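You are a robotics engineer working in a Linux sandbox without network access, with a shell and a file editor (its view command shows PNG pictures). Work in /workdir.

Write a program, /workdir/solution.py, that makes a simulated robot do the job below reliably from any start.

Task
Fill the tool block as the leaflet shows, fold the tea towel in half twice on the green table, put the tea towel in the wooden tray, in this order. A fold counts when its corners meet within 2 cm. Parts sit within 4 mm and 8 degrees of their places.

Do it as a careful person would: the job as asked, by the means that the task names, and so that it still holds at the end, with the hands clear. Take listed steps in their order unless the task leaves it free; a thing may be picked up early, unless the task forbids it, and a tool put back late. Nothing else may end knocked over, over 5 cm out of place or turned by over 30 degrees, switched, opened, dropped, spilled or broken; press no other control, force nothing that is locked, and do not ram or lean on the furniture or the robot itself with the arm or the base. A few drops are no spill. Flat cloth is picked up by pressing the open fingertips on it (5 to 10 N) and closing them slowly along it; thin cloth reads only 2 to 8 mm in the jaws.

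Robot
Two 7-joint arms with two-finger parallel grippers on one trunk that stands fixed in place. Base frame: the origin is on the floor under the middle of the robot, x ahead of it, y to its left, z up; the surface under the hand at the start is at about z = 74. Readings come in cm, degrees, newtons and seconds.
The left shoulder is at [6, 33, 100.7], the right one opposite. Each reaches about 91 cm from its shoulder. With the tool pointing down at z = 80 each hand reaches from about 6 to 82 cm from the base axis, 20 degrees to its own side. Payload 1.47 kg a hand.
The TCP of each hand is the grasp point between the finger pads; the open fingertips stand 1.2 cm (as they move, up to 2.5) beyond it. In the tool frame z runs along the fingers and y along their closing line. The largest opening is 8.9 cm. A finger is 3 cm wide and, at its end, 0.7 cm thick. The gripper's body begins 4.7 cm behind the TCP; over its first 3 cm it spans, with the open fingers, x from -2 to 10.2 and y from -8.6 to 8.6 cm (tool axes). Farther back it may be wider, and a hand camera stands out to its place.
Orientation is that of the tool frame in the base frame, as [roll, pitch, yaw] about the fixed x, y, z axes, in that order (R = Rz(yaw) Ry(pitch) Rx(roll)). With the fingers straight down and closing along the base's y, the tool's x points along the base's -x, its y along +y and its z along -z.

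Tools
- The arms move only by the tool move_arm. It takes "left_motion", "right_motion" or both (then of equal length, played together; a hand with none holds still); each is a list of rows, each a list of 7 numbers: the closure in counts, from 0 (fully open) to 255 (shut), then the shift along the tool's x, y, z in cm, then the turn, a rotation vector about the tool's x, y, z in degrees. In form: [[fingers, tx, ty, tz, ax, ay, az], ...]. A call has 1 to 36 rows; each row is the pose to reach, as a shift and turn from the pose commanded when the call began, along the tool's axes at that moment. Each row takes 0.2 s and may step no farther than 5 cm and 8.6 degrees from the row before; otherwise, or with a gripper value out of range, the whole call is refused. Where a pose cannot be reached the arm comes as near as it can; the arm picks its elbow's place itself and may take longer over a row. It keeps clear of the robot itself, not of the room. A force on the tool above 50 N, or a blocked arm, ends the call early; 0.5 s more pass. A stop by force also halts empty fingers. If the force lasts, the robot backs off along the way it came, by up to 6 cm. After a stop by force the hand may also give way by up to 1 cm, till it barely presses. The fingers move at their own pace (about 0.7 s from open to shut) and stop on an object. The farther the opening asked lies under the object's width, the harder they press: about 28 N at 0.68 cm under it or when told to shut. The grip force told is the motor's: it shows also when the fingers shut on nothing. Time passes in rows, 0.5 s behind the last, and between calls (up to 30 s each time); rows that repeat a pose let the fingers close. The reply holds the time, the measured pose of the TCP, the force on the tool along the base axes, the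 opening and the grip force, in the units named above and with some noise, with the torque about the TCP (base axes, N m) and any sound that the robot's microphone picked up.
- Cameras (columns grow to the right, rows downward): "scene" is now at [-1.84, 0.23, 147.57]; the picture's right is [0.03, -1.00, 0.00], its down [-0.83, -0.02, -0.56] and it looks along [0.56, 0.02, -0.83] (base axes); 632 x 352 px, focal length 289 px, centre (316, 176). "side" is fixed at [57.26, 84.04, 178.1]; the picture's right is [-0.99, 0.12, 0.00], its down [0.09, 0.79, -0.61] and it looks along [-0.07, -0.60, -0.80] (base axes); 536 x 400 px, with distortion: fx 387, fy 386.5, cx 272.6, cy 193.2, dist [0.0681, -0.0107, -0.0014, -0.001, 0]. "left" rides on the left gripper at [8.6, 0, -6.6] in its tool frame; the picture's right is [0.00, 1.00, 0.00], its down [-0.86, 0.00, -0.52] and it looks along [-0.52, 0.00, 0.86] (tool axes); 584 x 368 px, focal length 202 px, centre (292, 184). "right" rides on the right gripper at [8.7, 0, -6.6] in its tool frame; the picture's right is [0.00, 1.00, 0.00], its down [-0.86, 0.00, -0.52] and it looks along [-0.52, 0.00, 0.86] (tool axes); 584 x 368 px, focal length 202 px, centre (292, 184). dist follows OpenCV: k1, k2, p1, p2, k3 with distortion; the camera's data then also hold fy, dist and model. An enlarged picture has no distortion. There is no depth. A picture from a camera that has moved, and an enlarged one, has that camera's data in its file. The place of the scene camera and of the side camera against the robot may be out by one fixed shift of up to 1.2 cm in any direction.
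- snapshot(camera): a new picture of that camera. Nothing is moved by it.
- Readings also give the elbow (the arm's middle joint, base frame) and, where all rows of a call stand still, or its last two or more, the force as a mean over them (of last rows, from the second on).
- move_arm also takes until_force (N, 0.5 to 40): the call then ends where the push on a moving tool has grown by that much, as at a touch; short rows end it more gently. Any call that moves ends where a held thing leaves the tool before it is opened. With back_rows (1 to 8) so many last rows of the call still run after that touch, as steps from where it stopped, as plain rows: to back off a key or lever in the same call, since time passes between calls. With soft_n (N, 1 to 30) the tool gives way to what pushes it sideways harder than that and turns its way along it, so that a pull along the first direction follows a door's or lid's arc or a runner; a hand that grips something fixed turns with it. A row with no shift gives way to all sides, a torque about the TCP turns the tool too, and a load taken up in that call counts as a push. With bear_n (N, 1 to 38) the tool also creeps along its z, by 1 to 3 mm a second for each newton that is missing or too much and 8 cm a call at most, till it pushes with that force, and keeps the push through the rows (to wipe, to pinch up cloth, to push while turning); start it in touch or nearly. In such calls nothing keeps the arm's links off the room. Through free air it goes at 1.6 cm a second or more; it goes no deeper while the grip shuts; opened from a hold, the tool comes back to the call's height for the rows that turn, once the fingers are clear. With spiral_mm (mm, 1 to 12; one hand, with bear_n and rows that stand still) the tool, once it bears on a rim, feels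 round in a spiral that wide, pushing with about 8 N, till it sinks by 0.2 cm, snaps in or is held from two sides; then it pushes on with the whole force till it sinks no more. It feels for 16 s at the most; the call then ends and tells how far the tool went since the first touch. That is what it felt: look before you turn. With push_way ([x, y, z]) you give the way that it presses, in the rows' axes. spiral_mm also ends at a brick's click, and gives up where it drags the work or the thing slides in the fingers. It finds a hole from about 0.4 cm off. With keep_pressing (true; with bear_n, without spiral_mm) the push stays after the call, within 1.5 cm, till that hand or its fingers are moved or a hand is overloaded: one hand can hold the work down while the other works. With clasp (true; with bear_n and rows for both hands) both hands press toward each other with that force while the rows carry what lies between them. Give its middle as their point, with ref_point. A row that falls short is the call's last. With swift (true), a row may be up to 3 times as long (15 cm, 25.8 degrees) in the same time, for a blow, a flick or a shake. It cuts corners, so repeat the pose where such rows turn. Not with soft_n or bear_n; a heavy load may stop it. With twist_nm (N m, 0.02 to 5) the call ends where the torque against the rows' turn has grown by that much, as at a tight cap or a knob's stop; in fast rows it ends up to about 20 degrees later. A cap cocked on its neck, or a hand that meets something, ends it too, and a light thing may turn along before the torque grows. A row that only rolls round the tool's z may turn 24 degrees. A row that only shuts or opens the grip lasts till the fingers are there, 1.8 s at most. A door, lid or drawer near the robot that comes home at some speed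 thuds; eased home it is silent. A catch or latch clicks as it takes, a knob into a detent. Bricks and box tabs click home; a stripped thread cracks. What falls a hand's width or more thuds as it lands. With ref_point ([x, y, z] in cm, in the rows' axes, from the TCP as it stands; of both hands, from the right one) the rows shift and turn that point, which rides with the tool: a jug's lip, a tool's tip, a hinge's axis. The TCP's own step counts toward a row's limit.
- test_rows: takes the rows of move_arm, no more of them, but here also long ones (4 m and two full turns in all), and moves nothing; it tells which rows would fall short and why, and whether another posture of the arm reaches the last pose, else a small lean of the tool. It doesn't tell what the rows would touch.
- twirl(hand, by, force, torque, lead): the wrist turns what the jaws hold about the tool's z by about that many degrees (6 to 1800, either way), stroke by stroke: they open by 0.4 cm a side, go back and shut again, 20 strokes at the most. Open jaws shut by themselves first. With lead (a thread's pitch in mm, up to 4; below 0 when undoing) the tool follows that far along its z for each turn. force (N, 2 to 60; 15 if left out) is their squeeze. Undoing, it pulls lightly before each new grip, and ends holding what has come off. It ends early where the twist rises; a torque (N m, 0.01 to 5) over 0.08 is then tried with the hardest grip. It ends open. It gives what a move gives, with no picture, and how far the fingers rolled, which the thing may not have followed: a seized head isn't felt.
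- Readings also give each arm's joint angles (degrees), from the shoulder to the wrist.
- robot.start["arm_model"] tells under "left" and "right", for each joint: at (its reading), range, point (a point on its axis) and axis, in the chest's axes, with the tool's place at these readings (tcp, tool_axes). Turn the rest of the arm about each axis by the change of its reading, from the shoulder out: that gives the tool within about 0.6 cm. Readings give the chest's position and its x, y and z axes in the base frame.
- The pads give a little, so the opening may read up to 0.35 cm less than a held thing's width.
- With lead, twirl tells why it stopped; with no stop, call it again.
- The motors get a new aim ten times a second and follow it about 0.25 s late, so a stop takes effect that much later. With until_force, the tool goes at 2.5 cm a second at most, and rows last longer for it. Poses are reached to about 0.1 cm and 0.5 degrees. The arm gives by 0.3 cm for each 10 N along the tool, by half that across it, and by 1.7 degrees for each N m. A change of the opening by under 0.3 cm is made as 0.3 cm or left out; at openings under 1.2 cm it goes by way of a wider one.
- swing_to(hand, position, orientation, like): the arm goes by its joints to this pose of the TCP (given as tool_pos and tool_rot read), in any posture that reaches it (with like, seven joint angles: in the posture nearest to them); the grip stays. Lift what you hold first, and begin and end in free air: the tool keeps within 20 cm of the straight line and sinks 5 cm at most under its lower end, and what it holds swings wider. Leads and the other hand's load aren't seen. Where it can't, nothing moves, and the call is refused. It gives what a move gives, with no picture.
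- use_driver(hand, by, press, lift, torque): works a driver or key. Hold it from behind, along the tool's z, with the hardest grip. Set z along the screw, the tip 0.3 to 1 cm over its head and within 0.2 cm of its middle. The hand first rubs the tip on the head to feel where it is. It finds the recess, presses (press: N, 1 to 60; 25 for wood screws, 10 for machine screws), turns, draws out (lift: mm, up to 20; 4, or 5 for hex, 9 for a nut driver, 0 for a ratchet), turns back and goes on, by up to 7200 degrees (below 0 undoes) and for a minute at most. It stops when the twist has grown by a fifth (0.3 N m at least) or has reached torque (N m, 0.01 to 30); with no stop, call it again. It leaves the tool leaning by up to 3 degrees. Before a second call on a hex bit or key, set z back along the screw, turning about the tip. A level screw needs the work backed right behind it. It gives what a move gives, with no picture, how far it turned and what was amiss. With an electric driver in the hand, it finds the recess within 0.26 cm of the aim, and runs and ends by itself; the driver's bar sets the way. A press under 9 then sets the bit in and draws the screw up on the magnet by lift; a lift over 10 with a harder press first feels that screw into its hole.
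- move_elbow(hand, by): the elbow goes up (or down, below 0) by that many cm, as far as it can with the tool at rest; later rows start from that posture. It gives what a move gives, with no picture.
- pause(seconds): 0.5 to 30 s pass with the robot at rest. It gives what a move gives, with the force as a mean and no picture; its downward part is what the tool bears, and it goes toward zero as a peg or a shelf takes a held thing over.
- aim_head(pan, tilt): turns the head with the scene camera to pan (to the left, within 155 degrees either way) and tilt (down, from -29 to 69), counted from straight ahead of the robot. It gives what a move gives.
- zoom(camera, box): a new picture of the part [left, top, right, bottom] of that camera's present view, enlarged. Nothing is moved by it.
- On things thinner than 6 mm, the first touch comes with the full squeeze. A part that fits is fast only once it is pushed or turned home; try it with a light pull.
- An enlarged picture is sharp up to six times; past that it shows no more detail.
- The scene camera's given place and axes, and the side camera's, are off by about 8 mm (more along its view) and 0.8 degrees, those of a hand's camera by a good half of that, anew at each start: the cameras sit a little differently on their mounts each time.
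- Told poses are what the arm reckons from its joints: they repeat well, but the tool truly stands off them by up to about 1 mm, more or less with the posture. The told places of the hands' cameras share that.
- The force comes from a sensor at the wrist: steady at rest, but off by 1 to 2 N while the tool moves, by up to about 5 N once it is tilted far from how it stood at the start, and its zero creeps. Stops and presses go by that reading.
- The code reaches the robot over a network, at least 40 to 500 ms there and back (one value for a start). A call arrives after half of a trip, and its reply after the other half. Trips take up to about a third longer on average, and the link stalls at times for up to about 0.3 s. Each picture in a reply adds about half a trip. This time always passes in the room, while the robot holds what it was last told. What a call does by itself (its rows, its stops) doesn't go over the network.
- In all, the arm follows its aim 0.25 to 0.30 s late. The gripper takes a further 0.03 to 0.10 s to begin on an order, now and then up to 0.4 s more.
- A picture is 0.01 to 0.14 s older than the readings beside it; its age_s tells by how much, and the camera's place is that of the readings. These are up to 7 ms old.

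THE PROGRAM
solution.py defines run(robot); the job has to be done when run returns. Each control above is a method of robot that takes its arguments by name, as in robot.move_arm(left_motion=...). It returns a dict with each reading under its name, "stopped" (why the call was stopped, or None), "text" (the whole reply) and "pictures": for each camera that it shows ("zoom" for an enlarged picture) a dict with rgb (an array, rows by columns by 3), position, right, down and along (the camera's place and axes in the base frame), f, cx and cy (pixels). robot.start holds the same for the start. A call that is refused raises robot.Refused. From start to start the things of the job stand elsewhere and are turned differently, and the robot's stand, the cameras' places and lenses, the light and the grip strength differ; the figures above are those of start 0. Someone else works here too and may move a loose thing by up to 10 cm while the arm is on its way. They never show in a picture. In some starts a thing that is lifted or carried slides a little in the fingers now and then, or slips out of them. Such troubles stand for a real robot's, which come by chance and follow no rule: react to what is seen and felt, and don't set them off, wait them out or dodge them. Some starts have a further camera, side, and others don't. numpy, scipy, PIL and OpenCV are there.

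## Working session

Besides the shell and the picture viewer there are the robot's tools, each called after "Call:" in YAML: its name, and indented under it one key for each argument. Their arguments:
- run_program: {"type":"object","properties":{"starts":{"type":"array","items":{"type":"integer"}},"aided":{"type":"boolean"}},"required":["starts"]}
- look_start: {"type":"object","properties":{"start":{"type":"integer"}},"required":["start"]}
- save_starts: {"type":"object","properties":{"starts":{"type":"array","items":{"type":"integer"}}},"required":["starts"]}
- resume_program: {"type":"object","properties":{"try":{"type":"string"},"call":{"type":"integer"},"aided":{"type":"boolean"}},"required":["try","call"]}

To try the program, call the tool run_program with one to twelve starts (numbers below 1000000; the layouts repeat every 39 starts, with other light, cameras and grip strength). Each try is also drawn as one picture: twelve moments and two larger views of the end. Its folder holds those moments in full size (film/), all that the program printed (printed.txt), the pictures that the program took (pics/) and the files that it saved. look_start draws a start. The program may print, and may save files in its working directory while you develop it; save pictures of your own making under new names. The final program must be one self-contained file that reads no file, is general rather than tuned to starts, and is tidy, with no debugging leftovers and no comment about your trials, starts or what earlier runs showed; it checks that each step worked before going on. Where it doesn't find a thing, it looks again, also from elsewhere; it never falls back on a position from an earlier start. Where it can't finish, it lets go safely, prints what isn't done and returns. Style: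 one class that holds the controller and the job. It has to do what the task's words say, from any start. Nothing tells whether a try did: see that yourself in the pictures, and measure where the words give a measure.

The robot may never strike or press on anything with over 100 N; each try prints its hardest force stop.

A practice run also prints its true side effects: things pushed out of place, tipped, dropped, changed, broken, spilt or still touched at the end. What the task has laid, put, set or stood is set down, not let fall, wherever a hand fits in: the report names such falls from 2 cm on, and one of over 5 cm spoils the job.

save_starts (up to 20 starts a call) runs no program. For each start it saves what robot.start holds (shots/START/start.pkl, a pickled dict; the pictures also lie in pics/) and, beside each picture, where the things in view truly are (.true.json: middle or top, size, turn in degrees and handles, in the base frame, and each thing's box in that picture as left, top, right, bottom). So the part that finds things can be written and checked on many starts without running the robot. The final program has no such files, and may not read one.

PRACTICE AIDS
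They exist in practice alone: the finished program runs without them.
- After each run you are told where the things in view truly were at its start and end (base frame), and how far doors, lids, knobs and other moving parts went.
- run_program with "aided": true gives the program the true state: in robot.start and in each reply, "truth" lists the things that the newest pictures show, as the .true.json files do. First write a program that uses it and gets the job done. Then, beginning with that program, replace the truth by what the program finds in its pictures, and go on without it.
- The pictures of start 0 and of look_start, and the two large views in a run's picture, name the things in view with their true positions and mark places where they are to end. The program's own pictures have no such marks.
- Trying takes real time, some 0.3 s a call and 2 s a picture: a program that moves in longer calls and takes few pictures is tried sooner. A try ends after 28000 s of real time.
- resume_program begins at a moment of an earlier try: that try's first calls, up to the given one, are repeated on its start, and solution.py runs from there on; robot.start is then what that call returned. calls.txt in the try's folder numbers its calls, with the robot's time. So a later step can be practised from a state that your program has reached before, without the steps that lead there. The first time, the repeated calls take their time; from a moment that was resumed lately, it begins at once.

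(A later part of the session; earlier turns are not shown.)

```bash
cd /workdir; sed -n 1,470p src/e_job.py
```

```text
# -------------------------------------------------------------------------------------- the job

class Job:
    """The controller of both arms, what they have seen on the table, and the steps of the job.

    A step that finds that it didn't work raises RuntimeError; the job then looks and tries anew.
    """

    def __init__(self, robot):
        self.robot, self.reading = robot, robot.start
        self.arms = {hand: arm_chain(robot.start, hand) for hand in HANDS}
        self.opening = {hand: self.width(hand) for hand in HANDS}
        self.lens = {hand: (robot.start["pictures"][hand]["position"] - self.pose(hand)[0]) @ self.pose(hand)[1]
                     for hand in HANDS}
        self.mount = {hand: np.zeros(6) for hand in HANDS}
        self.balance = dict.fromkeys(HANDS)
        self.load = dict.fromkeys(HANDS)
        self.seen = {}
        self.seated = set()
        self.failures = dict.fromkeys(KIND, 0)

    # ---------------------------------------------------------------------- readings and motion

    def pose(self, hand):
        axes = Rotation.from_euler("xyz", self.reading[f"{hand}_tool_rot"], degrees=True).as_matrix()
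        return np.array(self.reading[f"{hand}_tool_pos"]), axes

    def joints(self, hand):
        return np.radians([self.reading[f"{hand}_joint angles"]])

    def width(self, hand):
        return self.reading[f"{hand}_width"]

    def send(self, paths, **options):
        """One call of move_arm, with a row for each pose of the hands' paths."""
        motions = {}
        for hand, path in paths.items():
            position, axes = self.pose(hand)
            openings = np.broadcast_to(self.opening[hand], len(path))
            motions[f"{hand}_motion"] = [
                [round(255 * (1 - min(opening / FULL_OPENING, 1))), *((p - position) @ axes).tolist(),
                 *np.degrees(turn_between(axes, r) @ axes).tolist()] for (p, r), opening in zip(path, openings)]
            self.opening[hand] = float(openings[-1])
        self.reading = self.robot.move_arm(**motions, **options)
        return self.reading["stopped"]

    def move(self, hand, poses, step=4.0, **options):
        """Goes through the poses in straight lines; gives the reason if it was stopped."""
        path = [self.pose(hand)]
        for pose in poses:
            if norm(pose[0] - path[-1][0]) > 0.02 or norm(turn_between(path[-1][1], pose[1])) > 0.002:
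                path += between(path[-1], pose, step, 6.5) + [pose]
        for first in range(1, len(path), 22):
            rows = path[first:first + 22]
            if self.send({hand: rows + rows[-1:]}, **options):
                return self.reading["stopped"]
        return None

    def glide(self, ways, step, **options):
        """Takes the hands through their poses together without a halt; gives the reason if it was stopped."""
        paths = {hand: [self.pose(hand)] for hand in ways}
        for poses in zip(*ways.values()):
            count = max(len(between(paths[hand][-1], pose, step, 6.5)) for hand, pose in zip(ways, poses))
            for hand, pose in zip(ways, poses):
                paths[hand] += between(paths[hand][-1], pose, step, 6.5, count)
        for first in range(1, max(map(len, paths.values())), 35):
            rows = {hand: path[first:first + 35] for hand, path in paths.items()}
            if self.send({hand: path + path[-1:] for hand, path in rows.items()}, **options):
                return self.reading["stopped"]
        return None

    def go(self, hand, poses, step=4.0, **options):
        """A move that has to get there."""
        stopped = self.move(hand, poses, step, **options)
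        position, axes = self.pose(hand)
        if stopped or norm(position - poses[-1][0]) > 0.7 or norm(turn_between(axes, poses[-1][1])) > 0.05:
            raise RuntimeError(f"the {hand} hand didn't get through ({stopped or 'it fell short'})")

    def set_opening(self, hand, opening):
        if abs(opening - self.opening[hand]) > 0.01:
            self.opening[hand] = opening
            self.send({hand: [self.pose(hand)]})

    def obstacles(self, hand, without=()):
        """What this hand has to keep clear of."""
        bodies = [solid((60, 0, TABLE - 20), np.eye(3), (200, 200, 20), -0.3)]
        if "near edge" in self.seen:
            bodies.append(solid((self.where("near edge") + TABLE_SIZE[0] + 20, 0, 120), np.eye(3), (20, 200, 80)))
        if "right edge" in self.seen:
            bodies.append(solid((60, self.where("right edge") - 20, 120), np.eye(3), (200, 20, 80), 1.0))
        for name, size, margin in (("block", BLOCK_SIZE, 0.0), ("tray", TRAY_SIZE, 1.0)):
            if name in self.seen and name not in without:
                pose = self.where(name)
                bodies.append(solid(place(pose, Z * size[2] / 2), turn(Z, pose[2]), size / 2, margin))
        if "leaflet" in self.seen:
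            pose, (depth, width, height) = self.where("leaflet"), LEAFLET_SIZE
            for side in (-1, 1):
                axes = turn(Z, pose[2]) @ turn(Y, -side * np.degrees(np.arctan2(depth / 2, height)))
                half = (0.1, width / 2 + 0.7, np.hypot(depth / 2, height) / 2)
                bodies.append(solid(place(pose, (side * depth / 4, 0, height / 2)), axes, half, 0.7))
        for colour in KIND.keys() - set(without):
            if colour in self.seated:
                bodies += part_solids(colour, self.seat(colour), turn(Z, self.where("block")[2]))
            elif colour in self.seen:
                foot, axis = self.where(colour)
                bodies += part_solids(colour, foot, frame_along(axis), 0.1)
        if "other arm" in without:
            return bodies
        other = OTHER[hand]
        position, axes = self.pose(other)
        bodies.append(solid(position + axes @ (3, 0, -8), axes, (8, 8.6, 10.5), 2.0))
        links = link_points(self.arms[other], self.joints(other))[0]
        return bodies + [solid(point, np.eye(3), (0, 0, 0), LINK_RADIUS + 2) for point in links[2:]]

    def path_is_safe(self, hand, path, bodies):
        """Whether the arm's links stay clear along a joint path, or at least come little nearer."""
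        links = link_points(self.arms[hand], path)
        needed = min(LINK_RADIUS, clearance(links[:1], bodies, LINK_RADIUS) - 0.3)
        return clearance(links, bodies, LINK_RADIUS) >= needed

    def good_postures(self, hand, poses, bodies):
        """Joint angles at the first pose from which the arm can follow the others, best first."""
        arm = self.arms[hand]

        def merit(path):
            return ease(arm, path) - 2 * abs(path[0] - self.joints(hand)).max()

        for path in sorted(postures(arm, poses), key=merit, reverse=True):
            if clearance(link_points(arm, path), bodies, LINK_RADIUS + 1) > LINK_RADIUS + 0.7:
                yield path[0]

    def can_follow(self, hand, poses, without=()):
        bodies = self.obstacles(hand, [*without, "other arm"])
        return next(self.good_postures(hand, poses, bodies), None) is not None

    def route_to(self, hand, goal, then, bodies):
        """A clear route to the goal that lets the arm go on through then, and the ease of it all."""
        start = self.pose(hand)
        for route in islice(free_routes(start, goal, self.width(hand), bodies, self.load[hand]), 6):
            for path in follow(self.arms[hand], self.joints(hand), [start, *route]):
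                for onward in follow(self.arms[hand], path[-1:], [goal, *then]):
                    if self.path_is_safe(hand, np.vstack([path, onward]), bodies):
                        return route, ease(self.arms[hand], onward)
        return None, -np.inf

    def travel(self, hand, goal, then=()):
        """Takes the hand to the goal through free air, in a posture that can go on through then."""
        bodies = self.obstacles(hand)
        route, merit = self.route_to(hand, goal, then, bodies)
        if route and merit < 45 and not self.load[hand]:
            best = max((ease(self.arms[hand], path) for path in postures(self.arms[hand], [goal, *then])), default=0)
            wanting = merit < best - 15
        else:
            wanting = route is None
        if wanting:
            self.change_posture(hand, goal, then, bodies)
            route = self.route_to(hand, goal, then, bodies)[0]
        if route is None:
            raise RuntimeError(f"the {hand} hand has no clear way")
        self.go(hand, route, 3.0 if self.load[hand] else 4.5)

    def change_posture(self, hand, goal, then, bodies):
        """Swings the arm, high above the table, into a posture that suits the goal, if it can."""
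        start, rest = self.pose(hand), perch(goal)
        for spot in (perch(start), shifted(start, max(TABLE + 24 - start[0][2], 0) * Z)):
            route = self.route_to(hand, spot, (), bodies)[0]
            if route:
                self.go(hand, route, 4.5)
                break
        else:
            return
        for route in islice(free_routes(rest, goal, self.width(hand), bodies, self.load[hand]), 4):
            for posture in self.good_postures(hand, [rest, *route, *then], bodies):
                line = np.linspace(self.joints(hand)[0], posture, 25)
                poses = list(zip(*forward(self.arms[hand], line)[:2]))
                if self.path_is_safe(hand, line, bodies) and hand_clearance(poses, self.width(hand), bodies, self.load[hand]) > 2:
                    self.swing(hand, rest, posture)
                    return

    def swing(self, hand, pose, posture):
        angles = Rotation.from_matrix(pose[1]).as_euler("xyz", degrees=True)
        self.reading = self.robot.swing_to(hand=hand, position=pose[0].tolist(), orientation=angles.tolist(),
                                           like=np.degrees(posture).tolist())
        if self.reading["stopped"]:
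            raise RuntimeError(f"the {hand} arm was stopped in its swing ({self.reading['stopped']})")

    def park(self, hand):
        side = self.arms[hand].side
        spot = np.array([34.0, 48.0 if side > 0 else -36.0, TABLE + 30])
        if norm(self.pose(hand)[0] - spot) > 1:
            self.travel(hand, (spot, hand_axes(30 * side)))

    # ----------------------------------------------------------------------------------- looking

    def eye(self, hand):
        position, axes = self.pose(hand)
        return position + axes @ self.lens[hand]

    def calibrate(self, hand):
        """Finds how the hand's camera really sits, from the open fingers in its picture."""
        self.set_opening(hand, FULL_OPENING)
        for box in ([117, 130, 467, 350], [92, 110, 492, 362], [0, 0, 584, 368]):
            raw = self.robot.zoom(camera=hand, box=box)["pictures"]["zoom"]
            pic = develop(raw, self.eye(hand), np.zeros(6), self.balance[hand])
            mount = fit_mount(pic, self.pose(hand), self.width(hand))
            if mount is not None:
                self.mount[hand] = mount
                return True
        return False

    def picture(self, hand, raw=None):
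        """A picture of the hand's camera, with the robot and the leaflet marked as not free."""
        raw = raw or self.robot.snapshot(camera=hand)["pictures"][hand]
        pic = develop(raw, self.eye(hand), self.mount[hand], self.balance[hand])
        self.balance[hand] = pic.balance
        for seen_hand in HANDS:
            position, axes = self.pose(seen_hand)
            pieces = hand_pieces(round(self.width(seen_hand), 1))
            for piece in pieces[:-3] if seen_hand == hand else pieces:
                pic.free *= 1 - silhouette(pic, position + piece @ axes.T, 0.1 if seen_hand == hand else 1.0)
        links = link_points(self.arms[OTHER[hand]], self.joints(OTHER[hand]))[0]
        for ends in zip(links, links[1:]):
            pic.free *= 1 - silhouette(pic, np.array(ends), LINK_RADIUS)
        return pic

    def where(self, name):
        return self.seen[name].place

    def seat(self, colour):
        """Where the part's foot stands when it is home in its hole."""
        return place(self.where("block"), HOLES[colour] - KIND[colour].hole_depth * Z)

    def remember(self, name, found, doubt, moved=False):
        """Keeps a sighting, unless an earlier one, still believed, was much surer."""
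        if found is not None and (moved or name not in self.seen or doubt < 1.3 * self.seen[name].doubt):
            self.seen[name] = Record(place=found, doubt=doubt)

    def without_parts(self, pic, hand):
        """The picture with the seated parts and the hand's load marked as not free."""
        clouds = [part_points(colour, self.seat(colour), Z) for colour in self.seated]
        if self.load[hand]:
            (position, axes), load = self.pose(hand), self.load[hand]
            clouds.append(position + part_points(load.colour, load.foot, load.axis) @ axes.T)
        return covered(pic, clouds, 0.1)

    def note_block(self, pic, hand):
        """Finds the block where it was, else anywhere in the picture; tells whether it did."""
        pose, moved = None, False
        if "block" in self.seen:
            pose = fit_block(self.without_parts(pic, hand), self.where("block"))
        if pose is None:
            pose = search_block(pic, partial(self.before_leaflet, pic))
            pose = None if pose is None else fit_block(pic, pose)
            moved = pose is not None and "block" in self.seen and norm((pose - self.where("block"))[:2]) > 2
        if pose is None:
            return False
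        self.remember("block", pose, max(norm(place(pose, Z) - pic.origin), 28), moved)
        return True

    def before_leaflet(self, pic, points):
        """Which points on the table the leaflet doesn't hide in this picture."""
        points = np.asarray(points)[..., :2]
        if "leaflet" not in self.seen or not points.size:
            return np.ones(points.shape[:-1], bool)
        pose = self.where("leaflet")
        hidden = silhouette(pic, place(pose, leaflet_points()), 0.5).astype(np.float32)
        pixels = project(pic, np.concatenate([points, np.full_like(points[..., :1], TABLE + 2)], axis=-1))
        return (sample(hidden, pixels) < 0.5) | ((points - pose[:2]) @ turn(Z, pose[2])[:2, 0] < -LEAFLET_SIZE[0] / 2)

    def open_table(self, points, margin=0.5, things=("block", "tray", "leaflet", "towel")):
        """Which points lie on the table, clear of these things."""
        points = np.asarray(points)
        good = np.ones(points.shape[:-1], bool)
        for axis, name in enumerate(("near edge", "right edge")):
            if name in self.seen:
                good &= abs(points[..., axis] - self.where(name) - TABLE_SIZE[axis] / 2) < TABLE_SIZE[axis] / 2 - margin + 2
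        sizes = {"block": BLOCK_SIZE, "tray": TRAY_SIZE, "leaflet": LEAFLET_SIZE, "towel": TOWEL_SIZE}
        for name in self.seen.keys() & things:
            good &= ~within_footprint(self.where(name)[:3], sizes[name], points, margin)
        return good

    def note_furniture(self, pic, hand):
        for name, edge in zip(("near edge", "right edge"), find_table(pic)):
            if edge is not None and (name not in self.seen or edge < self.where(name)):
                self.remember(name, edge, 1)
        if "near edge" in self.seen:
            pose, score = find_leaflet(pic, self.where("near edge"))
            self.remember("leaflet", pose, 1.5 / max(score, 0.01) ** 3, score > 0.65)
        self.note_block(pic, hand)
        self.note_tray(pic)
        self.remember("towel", *find_towel(pic, lambda points: self.before_leaflet(pic, points)
                                           & self.open_table(points, 0, ("block", "leaflet"))))

    def note_tray(self, pic):
        tray = find_tray(pic, self.where("block") if "block" in self.seen else None)
        if tray is not None:
            moved = "tray" in self.seen and norm((tray - self.where("tray"))[:2]) > 2
            self.remember("tray", tray, norm(place(tray, Z) - pic.origin), moved)

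    def note_parts(self, pic, expected=None, anywhere=False):
        """Takes over what the picture shows of the loose parts; gives the colours that it found."""
        things = ["block", "tray", "leaflet"] + ([] if anywhere else ["towel"])

        def allowed(points):
            return self.open_table(points, -0.3, things) & self.before_leaflet(pic, points)

        held = {load.colour for load in self.load.values() if load}
        loose = [colour for colour in KIND if colour not in self.seated | held]
        found = {colour: find_tool(pic, colour, allowed) for colour in loose if colour in TOOLS}
        ground = np.ones_like(pic.free) if anywhere else colour_map(pic, "green")
        fallen = any(colour not in self.seen or self.where(colour)[1][2] < 0.7 for colour in VIALS.keys() & loose)
        found.update({colour: pose for colour, pose in find_vials(pic, allowed, ground, fallen).items() if colour in loose})
        for colour in loose:
            if colour in self.seen and shows_bare_table(pic, colour, *self.where(colour)):
                del self.seen[colour]
            if found.get(colour):
                self.remember(colour, found[colour], max(norm(found[colour][0] - pic.origin), 25))
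        return {colour for colour in found if found[colour] and self.where(colour) is found[colour]}

    def missing(self):
        held = {load.colour for load in self.load.values() if load}
        wanted = ["near edge", "right edge", "leaflet", "block", "tray", "towel", *KIND]
        return [name for name in wanted if name not in self.seen.keys() | self.seated | held]

    def survey(self, least=0):
        """Looks from one place after another, so many at the least, till nothing is missing."""
        for count, (hand, x, y, height, yaw) in enumerate(VIEWPOINTS):
            if count >= least and not self.missing():
                return
            goal = np.array([x, y, TABLE + height]), hand_axes(yaw)
            if self.load[hand]:
                continue
            if abs(self.pose(OTHER[hand])[0][1] - y) < 36:
                self.park(OTHER[hand])
            self.set_opening(hand, 0.0)
            try:
                self.travel(hand, goal)
            except RuntimeError as trouble:
                print(f"Leaving out a viewpoint: {trouble}.")
            pic = self.picture(hand)
            self.note_furniture(pic, hand)
            self.note_parts(pic, anywhere=count >= 6)

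    # ------------------------------------------------------------------------- planning for parts

    def ways_to_hole(self, load):
        """Ways to seat the load: the hand's poses above the hole, at home, drawn back and off."""
        lean, row = upright_lean(load), wrap(self.where("block")[2] - 90, 180)
        bodies = self.obstacles("left", [load.colour, "other arm"])
        opening = 2 * KIND[load.colour].radius + KIND[load.colour].release
        if not -25 < lean < 60:
            return
        for aside in (0, 180) if load.colour in FLAT_HEADS else (0, -10, 10, -20, 20, 180):
            home = pose_for(load, self.seat(load.colour), row + aside, lean)
            way = [shifted(home, (KIND[load.colour].hole_depth + 4.5) * Z), home, shifted(home, -6 * home[1][:, 2])]
            if (hand_clearance(way[:2], 2 * KIND[load.colour].radius, bodies) > 0.05
                    and hand_clearance(way[1:], opening, bodies) > -0.1):
                yield way + [(way[-1][0] - 4 * X + 3 * Z, hand_axes(row + aside, min(lean, 10)))]

    def ways_aside(self, hand, load, origin):
        """Ways to set the load down on a free spot from which the left hand takes it easily."""
        kind, bodies = KIND[load.colour], self.obstacles(hand, [load.colour, "other arm"])
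        spots = np.c_[GRID[::8, ::8].reshape(-1, 2), np.full(GRID[::8, ::8].size // 2, TABLE)]
        reach = np.linalg.norm((spots - self.arms["left"].points[0])[:, :2], axis=1)
        spots = spots[self.open_table(spots, 3.5) & (reach > 28) & (reach < 69) & (np.linalg.norm(spots - origin, axis=1) > 4)]
        room = np.min([distance_to(body, spots + 2 * Z) for body in bodies[1:]], axis=0)
        cost = np.linalg.norm(spots - origin, axis=1) - 4 * np.minimum(room, 7)
        for spot in spots[np.argsort(cost)][room[np.argsort(cost)] > 3.5][:60:3]:
            if kind is VIAL:
                foot, axis, lean = spot, Z, upright_lean(load)
                yaws = heading(spot - self.arms[hand].points[0]) + np.array([0, -30, 30, -70, 70])
            else:
                foot, axis = spot + Z * kind.radius - 6 * Y, Y
                lean = wrap(upright_lean(load) - 90, 180)
                yaws = [90 - heading(hand_axes(0, lean) @ load.axis)]
                if not self.open_table([foot, foot + kind.length * axis], 1.5).all():
                    continue
            if next(self.takings("left", load.colour, foot, axis, self.ways_to_hole), None) is None:
                continue
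            for yaw in yaws:
                home = pose_for(load, foot, yaw, lean)
                way = [shifted(home, 3 * Z), home, shifted(home, kind.hover * Z)]
                if hand_clearance(way, 2 * kind.radius + 1.5, bodies[1:]) > 0.6:
                    yield way

    def takings(self, hand, colour, foot, axis, ways):
        """Grasps of a part, roomiest first, each with the poses that go on through one of ways(load)."""
        kind, bodies, shoulder = KIND[colour], self.obstacles(hand, [colour, "other arm"]), self.arms[hand].points[0]
        grasps, onward = [], {}
        for yaw, lean in grasp_angles(colour, axis, heading(foot - shoulder)):
            pose = grasp_pose(colour, foot, axis, yaw, lean)
            if norm(pose[0] - 24.7 * pose[1][:, 2] - shoulder) < 72:
                grasps.append((yaw, lean, pose))
        for spare, needed in ((1.9, 0.7), (1.3, 0.3), (0.8, 0.0)):
            for yaw, lean, pose in grasps:
                hover, opening = shifted(pose, kind.hover * Z), 2 * kind.radius + spare
                if lean in onward and not onward[lean] or hand_clearance([hover, pose], opening, bodies[1:]) < needed:
                    continue
                load = load_of(colour, pose, foot, axis)
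                if lean not in onward:
                    onward[lean] = list(islice(ways(load), 3))
                for way in onward[lean]:
                    yield Record(hand=hand, colour=colour, yaw=yaw, lean=lean, opening=opening, load=load,
                                 poses=[hover, pose, shifted(pose, LIFT * Z)], way=way)

    def plan(self, colour, aside=False):
        """A way to take the part and seat it, or else to set it aside; None if there is none."""
        foot, axis = self.where(colour)
        hands = sorted(HANDS, key=lambda hand: norm(foot - self.arms[hand].points[0]) - 12 * (hand == "left"))
        for hand in hands if aside else ["left"]:
            bodies = self.obstacles(hand, [colour, "other arm"])
            ways = partial(self.ways_aside, hand, origin=foot) if aside else self.ways_to_hole
            for plan in islice(self.takings(hand, colour, foot, axis, ways), 40):
                if not self.can_follow(hand, plan.poses + plan.way, [colour]):
                    continue
                for route in islice(free_routes(plan.poses[-1], plan.way[0], 2 * KIND[colour].radius, bodies, plan.load), 2):
                    if self.can_follow(hand, plan.poses + route + plan.way, [colour]):
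                        plan.poses, plan.aside = plan.poses + route + plan.way, aside
                        return plan
        return None

    # -------------------------------------------------------------------------- filling the block

    def make_room(self, hand, poses):
        """Parks the other hand if it is anywhere near these poses."""
        other = self.pose(OTHER[hand])[0]
        if min(norm((pose[0] - other)[:2]) for pose in dense([self.pose(hand), *poses], 5, 180)) < 42:
            self.park(OTHER[hand])

    def pick(self, plan):
        hand, colour, kind = plan.hand, plan.colour, KIND[plan.colour]
        planned_axis = self.where(colour)[1]
        self.make_room(hand, plan.poses)
        self.rise(hand)
        self.set_opening(hand, plan.opening)
        self.travel(hand, plan.poses[0], plan.poses[1:])
        if colour not in self.note_parts(self.picture(hand), colour):
            self.seen.pop(colour, None)
            raise RuntimeError(f"the {NAMES[colour]} isn't where it was seen")
        foot, axis = self.where(colour)
        lying = axis[2] < 0.7
        yaw = plan.yaw + (wrap(heading(axis) - heading(planned_axis)) if lying else 0)
        grasp = grasp_pose(colour, foot, axis, yaw, plan.lean)
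        hover = shifted(grasp, kind.hover * Z)
        if (norm(grasp[0] - plan.poses[1][0]) > 1.5 or abs(yaw - plan.yaw) > 8
                or hand_clearance([hover, grasp], plan.opening, self.obstacles(hand, [colour])[1:]) < 0):
            return
        self.go(hand, [hover])
        self.go(hand, [shifted(grasp, 0.6 * Z * lying)], 0.5, until_force=4)
        if lying:
            self.move(hand, [shifted(grasp, -0.9 * Z)], 0.15, until_force=4)
            self.move(hand, [shifted(self.pose(hand), 0.12 * Z)])
        self.set_opening(hand, 2 * kind.radius + 0.4)
        self.set_opening(hand, 0.0)
        del self.seen[colour]
        if abs(self.width(hand) - 2 * kind.radius) > 0.35:
            self.set_opening(hand, plan.opening)
            raise RuntimeError(f"the fingers didn't close on the {NAMES[colour]}")
        self.load[hand] = load_of(colour, self.pose(hand), foot, axis)
        self.load[hand].aside = plan.aside
        self.go(hand, [shifted(self.pose(hand), LIFT * Z)], 1.0)
        self.measure_load(self.picture(hand), hand)

    def rise(self, hand):
        """Lifts a hand that is down among the things straight up."""
        if self.pose(hand)[0][2] < TABLE + 5:
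            self.move(hand, [shifted(self.pose(hand), 4 * Z)], 1.0, until_force=8)
```

```bash
cd /workdir; sed -n 471,1000p src/e_job.py; cat src/z_tail.py
```

```text
    def measure_load(self, pic, hand):
        """Looks whether the part sits in the fingers as it was taken, and notes where it has slid to."""
        (position, axes), load = self.pose(hand), self.load[hand]
        foot, axis = position + axes @ load.foot, axes @ load.axis
        clouds = [part_points(colour, self.seat(colour), Z) for colour in self.seated]
        pic = covered(pic, [c[(c - pic.origin) @ pic.axes[2] < (foot - pic.origin) @ pic.axes[2]] for c in clouds], 0.4)
        found, _, share = fit_part(pic, load.colour, foot, axis, axes, (0.5, 0.1, 0.5, 0.01))
        if share > 0.28:
            load.foot = load.foot + (found - foot) @ axes * (1 if norm(found - foot) > 0.2 else 0.3)

    def choose_way(self, hand, ways):
        return next((way for way in islice(ways, 12) if self.can_follow(hand, way)), None)

    def insert(self, way):
        """Carries the left hand's load over its hole, aims it by sight, sets it in and lets go."""
        hand, load = "left", self.load["left"]
        colour, kind = load.colour, KIND[load.colour]
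        aside = heading(way[1][1] @ Y) - 90 - self.where("block")[2]
        self.make_room(hand, way)
        self.travel(hand, way[0], way[1:])
        for look in range(4):
            pic = self.picture(hand)
            if not look:
                self.measure_load(pic, hand)
            if not self.note_block(pic, hand):
                raise RuntimeError("the block isn't in sight")
            home = pose_for(load, self.seat(colour), self.where("block")[2] + aside, upright_lean(load))
            above = shifted(home, (kind.hole_depth + 0.7) * Z)
            miss = above[0] - self.pose(hand)[0]
            if norm(miss[:2]) > 2:
                return
            self.go(hand, [shifted(above, max(-miss[2], 0) * Z), above], 1.0, until_force=5)
            if norm(miss) < 0.25:
                break
        self.set_in(hand, home)
        self.let_go(hand, 2 * kind.radius + kind.release)
        self.move(hand, [shifted(self.pose(hand), -6 * home[1][:, 2])], 1.5)
        if not self.is_seated(self.picture(hand), colour):
            raise RuntimeError(f"the {NAMES[colour]} doesn't stand in its hole")
        self.seated.add(colour)

    def set_in(self, hand, home):
        """Lowers the load into its hole; where it meets the rim, the hand feels round for the hole."""
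        colour = self.load[hand].colour
        rim = home[0][2] + KIND[colour].hole_depth
        self.move(hand, [shifted(home, -0.7 * Z)], 0.3, until_force=5)
        if self.pose(hand)[0][2] > home[0][2] + 0.6:
            self.send({hand: [self.pose(hand)] * 3}, bear_n=8, spiral_mm=6, push_way=(-Z @ self.pose(hand)[1]).tolist())
        if self.pose(hand)[0][2] > rim - 0.8:
            self.move(hand, [shifted(self.pose(hand), 3 * Z)], 0.5)
            raise RuntimeError(f"the {NAMES[colour]} didn't go into its hole")

    def let_go(self, hand, opening):
        self.set_opening(hand, opening)
        self.load[hand] = None

    def is_seated(self, pic, colour):
        return shows_part(pic, colour, self.seat(colour), Z)

    def set_aside(self, hand, way):
        load = self.load[hand]
        kind = KIND[load.colour]
        self.make_room(hand, way)
        self.travel(hand, way[0], way[1:])
        self.measure_load(self.picture(hand), hand)
        self.move(hand, [shifted(way[1], -0.8 * Z)], 0.3, until_force=4)
        position, axes = self.pose(hand)
        self.let_go(hand, 2 * kind.radius + 1.5)
        self.remember(load.colour, (position + axes @ load.foot, axes @ load.axis), 40)
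        self.go(hand, [shifted((position, axes), kind.hover * Z)], 1.5)

    def deliver(self, hand):
        """Seats the load; where that can't be done from this grasp, sets it down for another."""
        load = self.load[hand]
        way = None if load.aside else self.choose_way(hand, self.ways_to_hole(load))
        if way:
            return self.insert(way)
        position, axes = self.pose(hand)
        way = self.choose_way(hand, self.ways_aside(hand, load, position + axes @ load.foot))
        if way is None:
            raise RuntimeError(f"there is no free spot for the {NAMES[load.colour]}")
        return self.set_aside(hand, way)

    def next_plan(self):
        """The plan for the next part, or for one that stands in its way."""
        due = [colour for colour in (TOOLS if TOOLS.keys() - self.seated else VIALS) if colour in self.seen]
        due.sort(key=lambda colour: norm(self.where(colour)[0] - self.seat("yellow")))
        near = [colour for colour in KIND if colour in self.seen and colour not in due
                and any(norm(self.where(colour)[0] - self.where(other)[0]) < 12 for other in due)]
        for aside, colours in ((False, due), (True, due + near)):
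            for colour in colours:
                plan = self.plan(colour, aside)
                if plan:
                    return plan
        raise RuntimeError("no part that is due can be taken")

    def fill_block(self):
        troubles = 0
        for _ in range(150):
            if len(self.seated) == len(KIND):
                return
            try:
                carrying = [hand for hand in HANDS if self.load[hand]]
                if carrying:
                    self.deliver(carrying[0])
                else:
                    self.survey()
                    self.pick(self.next_plan())
            except (RuntimeError, self.robot.Refused) as trouble:
                print(f"Trying again: {trouble}.")
                troubles += 1
                if troubles > 20:
                    break
                self.check_loads()
        raise RuntimeError("the block isn't filled")

    def check_loads(self):
        for hand, load in self.load.items():
            if load and self.width(hand) < 2 * KIND[load.colour].radius - 0.6:
                self.load[hand] = None

    # ------------------------------------------------------------------------------------ the towel

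    def look_at_towel(self):
        """The corners of the towel, seen from above it; the tray is noted on the way."""
        self.park("left")
        self.set_opening("right", 0.0)
        for shift in ((0, 0, 0), (0, 0, 5), (-4, -10, 8), (6, 10, 8)):
            x, y = self.where("towel")[:2]
            spot = np.array([max(x - 4, 33), np.clip(y, -30, 10), TABLE + 27]) + shift
            self.travel("right", (spot, hand_axes(0)))
            pic = self.picture("right")
            self.note_tray(pic)

            def allowed(points):
                return self.open_table(points, 0, ("block", "leaflet")) & self.before_leaflet(pic, points)

            self.remember("towel", *find_towel(pic, allowed), moved=True)
            corners = towel_corners(pic, allowed, 0.3)
            if corners is not None:
                return corners
        raise RuntimeError("the towel isn't in sight")

    def load_share(self, hand, edge, rest):
        """How the fingertips share the press: from -1 (all on the outer one) to 1 (all on the inner)."""
        force, torque = self.wrench(hand) - rest
        torque = 100 * torque - np.cross(self.pose(hand)[1][:, 2] * fingertip(PINCH.opening), force)
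        return np.clip(torque @ np.cross(edge.inward, Z) / (max(force[2], 3) * PINCH.opening / 2), -1, 1)

    def wrench(self, hand):
        return np.array([self.reading[f"{hand}_ft_force"], self.reading[f"{hand}_ft_torque"]])

    def pinch(self, edges, onward, corners, folds):
        """Pinches all layers of the towel at an edge for each hand, in postures that can go onward."""
        steps, press = dict.fromkeys(edges, PINCH.step[folds]), PINCH.press[folds]
        for hand, edge in edges.items():
            down = pinch_pose(edge, PINCH.opening, steps[hand])
            self.opening[hand] = PINCH.opening
            self.travel(hand, shifted(down, 8 * Z), [down, *onward[hand]])
        if not towel_lies_at(self.picture("right"), corners, 1.1 + 0.4 * folds):
            raise RuntimeError("the towel isn't where it was seen")
        rest, sunk = {hand: self.wrench(hand) for hand in edges}, {}
        for tries_left in (3, 2, 1, 0):
            down = {hand: pinch_pose(edge, PINCH.opening, steps[hand]) for hand, edge in edges.items()}
            self.glide({hand: [shifted(pose, 0.5 * Z)] for hand, pose in down.items()}, 2.0)
            self.send({hand: [self.pose(hand)] * 7 for hand in edges}, bear_n=press)
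            sunk = {hand: self.pose(hand)[0] - pose[0] for hand, pose in down.items()}
            faults = {hand: self.load_share(hand, edge, rest[hand]) - 0.5 for hand, edge in edges.items()}
            if not tries_left or not folds or max(map(abs, faults.values())) < 0.4:
                break
            steps = {hand: steps[hand] + 0.13 * faults[hand] for hand in edges}
        if max(abs(shift[2]) for shift in sunk.values()) > 0.7:
            raise RuntimeError("the fingertips don't rest on the towel")
        openings = np.r_[np.linspace(PINCH.opening, 0, 15)[1:], 0, 0]
        self.opening.update(dict.fromkeys(edges, openings))
        if self.send({hand: [shifted(pinch_pose(edge, opening, steps[hand]), sunk[hand]) for opening in openings]
                      for hand, edge in edges.items()}, bear_n=press):
            self.send({hand: [self.pose(hand)] * 3 for hand in edges})
        if min(map(self.width, edges)) < 0.1:
            raise RuntimeError("the fingers took no cloth")

    def draw(self, ways, step=1.5):
        """Moves the pinched towel, which has to stay in the fingers."""
        stopped = self.glide(ways, step)
        if stopped or min(map(self.width, ways)) < 0.1:
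            raise RuntimeError(f"the towel didn't come along ({stopped or 'the fingers are empty'})")

    def release_cloth(self, hands, stroke=None):
        """Opens the fingers slowly, strokes the turned-up edge flat if asked to, and lifts the hands."""
        self.opening.update(dict.fromkeys(hands, np.linspace(1.5, 4.2, 5)))
        self.send({hand: [self.pose(hand)] * 5 for hand in hands})
        if stroke is not None:
            low = {hand: shifted(self.pose(hand), stroke[2] * Z) for hand in hands}
            self.glide({hand: [shifted(pose, share * stroke * (1, 1, 0)) for share in (0.07, 1)] for hand, pose in low.items()}, 0.7)
        self.glide({hand: [shifted(self.pose(hand), max(TABLE + 12 - self.pose(hand)[0][2], 1) * Z)] for hand in hands}, 3.0)

    def fold_lengthwise(self, corners):
        """Both hands draw the towel a little off the table's edge and lay its far edge on the near one."""
        near_right, far_right, far_left, near_left = corners
        leftward = unit(far_left + near_left - far_right - near_right)
        inward, half = np.cross(Z, leftward), TOWEL_SIZE / 2
        middle = (far_left + far_right) / 2 + inward * half[1]
        near = min(near_left[0], near_right[0])
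        pull = max(2.0, 30 - near, self.where("near edge") + 3.5 - near)
        edges, ways = {}, {}
        for hand in ("right", "left"):
            side = self.arms[hand].side
            line = middle + side * leftward * (half[0] - PINCH.inset)
            edge = edges[hand] = cloth_edge(side, line - inward * half[1], inward)
            start = edge.spot - inward * (pull + 0.5)
            end = line + inward * (half[1] - PINCH.bite - pull + PINCH.slack) - 0.5 * leftward
            ways[hand] = [tip_pose(start + 0.8 * Z, edge.axes), *fold_way(start, end, 10, 1.2, edge.axes)]
        self.pinch(edges, {hand: [*way, shifted(way[-1], 7 * inward)] for hand, way in ways.items()}, corners, 0)
        self.draw({hand: way[:1] for hand, way in ways.items()}, 1.0)
        self.draw({hand: way[1:] for hand, way in ways.items()})
        self.release_cloth(HANDS, 7 * inward - 0.3 * Z)
        self.remember("towel", np.r_[(middle + inward * (half[1] / 2 - pull))[:2], heading(leftward)], 1, True)

    def fold_across(self, corners):
        """The right hand lays the left end of the once folded towel on its right end."""
        near_right, far_right, far_left, near_left = corners
        inward = unit(near_right - near_left)
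        aside = np.cross(Z, inward) * PINCH.inset
        edge = cloth_edge(-1, near_left + aside, inward)
        way = fold_way(edge.spot - 0.5 * inward, near_right + aside - PINCH.bite * inward, 15, 2.0, edge.axes)
        self.pinch({"right": edge}, {"right": [*way, shifted(way[-1], 7 * inward), shifted(way[-1], 7 * inward + 8 * Z)]}, corners, 1)
        self.draw({"right": way})
        bodies = self.obstacles("right", ["other arm"])[1:]
        reach = next((r for r in (7, 6, 5) if hand_clearance([shifted(way[-1], r * inward)], 4.2, bodies) > 0), 4.2)
        self.release_cloth(["right"], reach * inward - 0.5 * Z)
        self.remember("towel", np.r_[(corners.mean(axis=0) + 10 * inward)[:2], heading(inward)], 1, True)

    def lay_in_tray(self, corners):
        """The right hand draws the folded towel by its closed far edge into the tray."""
        near_right, far_right, far_left, near_left = corners
        inward = np.cross(Z, unit(far_left - far_right))
        point = far_right + 0.47 * (far_left - far_right)
        edge = cloth_edge(-1, point, inward)
        way = tray_way(edge, ((near_left + near_right) / 2 - point) @ inward, self.where("tray"))
        self.pinch({"right": edge}, {"right": way}, corners, 2)
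        self.draw({"right": way})
        self.release_cloth(["right"])
        self.remember("towel", self.where("tray"), 1, True)

    def put_towel_away(self):
        """Folds the towel twice and lays it in the tray, choosing each step by how the towel lies."""
        for _ in range(9):
            try:
                corners = self.look_at_towel()
                folds = folds_of(corners)
                if folds is None:
                    raise RuntimeError("the towel lies askew")
                if folds == 2 and within_footprint(self.where("tray"), TRAY_SIZE, corners).all():
                    return
                (self.fold_lengthwise, self.fold_across, self.lay_in_tray)[folds](corners)
            except (RuntimeError, self.robot.Refused) as trouble:
                print(f"Trying again: {trouble}.")
                self.release_cloth([hand for hand in HANDS if self.pose(hand)[0][2] < TABLE + 20] or ["right"])
        raise RuntimeError("the towel isn't folded and in the tray")

    def look_round(self):
        for hand in HANDS:
            self.calibrate(hand)
        pictures = {hand: self.picture(hand, self.robot.start["pictures"][hand]) for hand in HANDS}
        for hand, pic in pictures.items():
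            self.note_furniture(pic, hand)
        for pic in pictures.values():
            self.note_parts(pic)
        self.survey(4)

    def run(self):
        self.look_round()
        self.fill_block()
        self.put_towel_away()


def run(robot):
    Job(robot).run()
```

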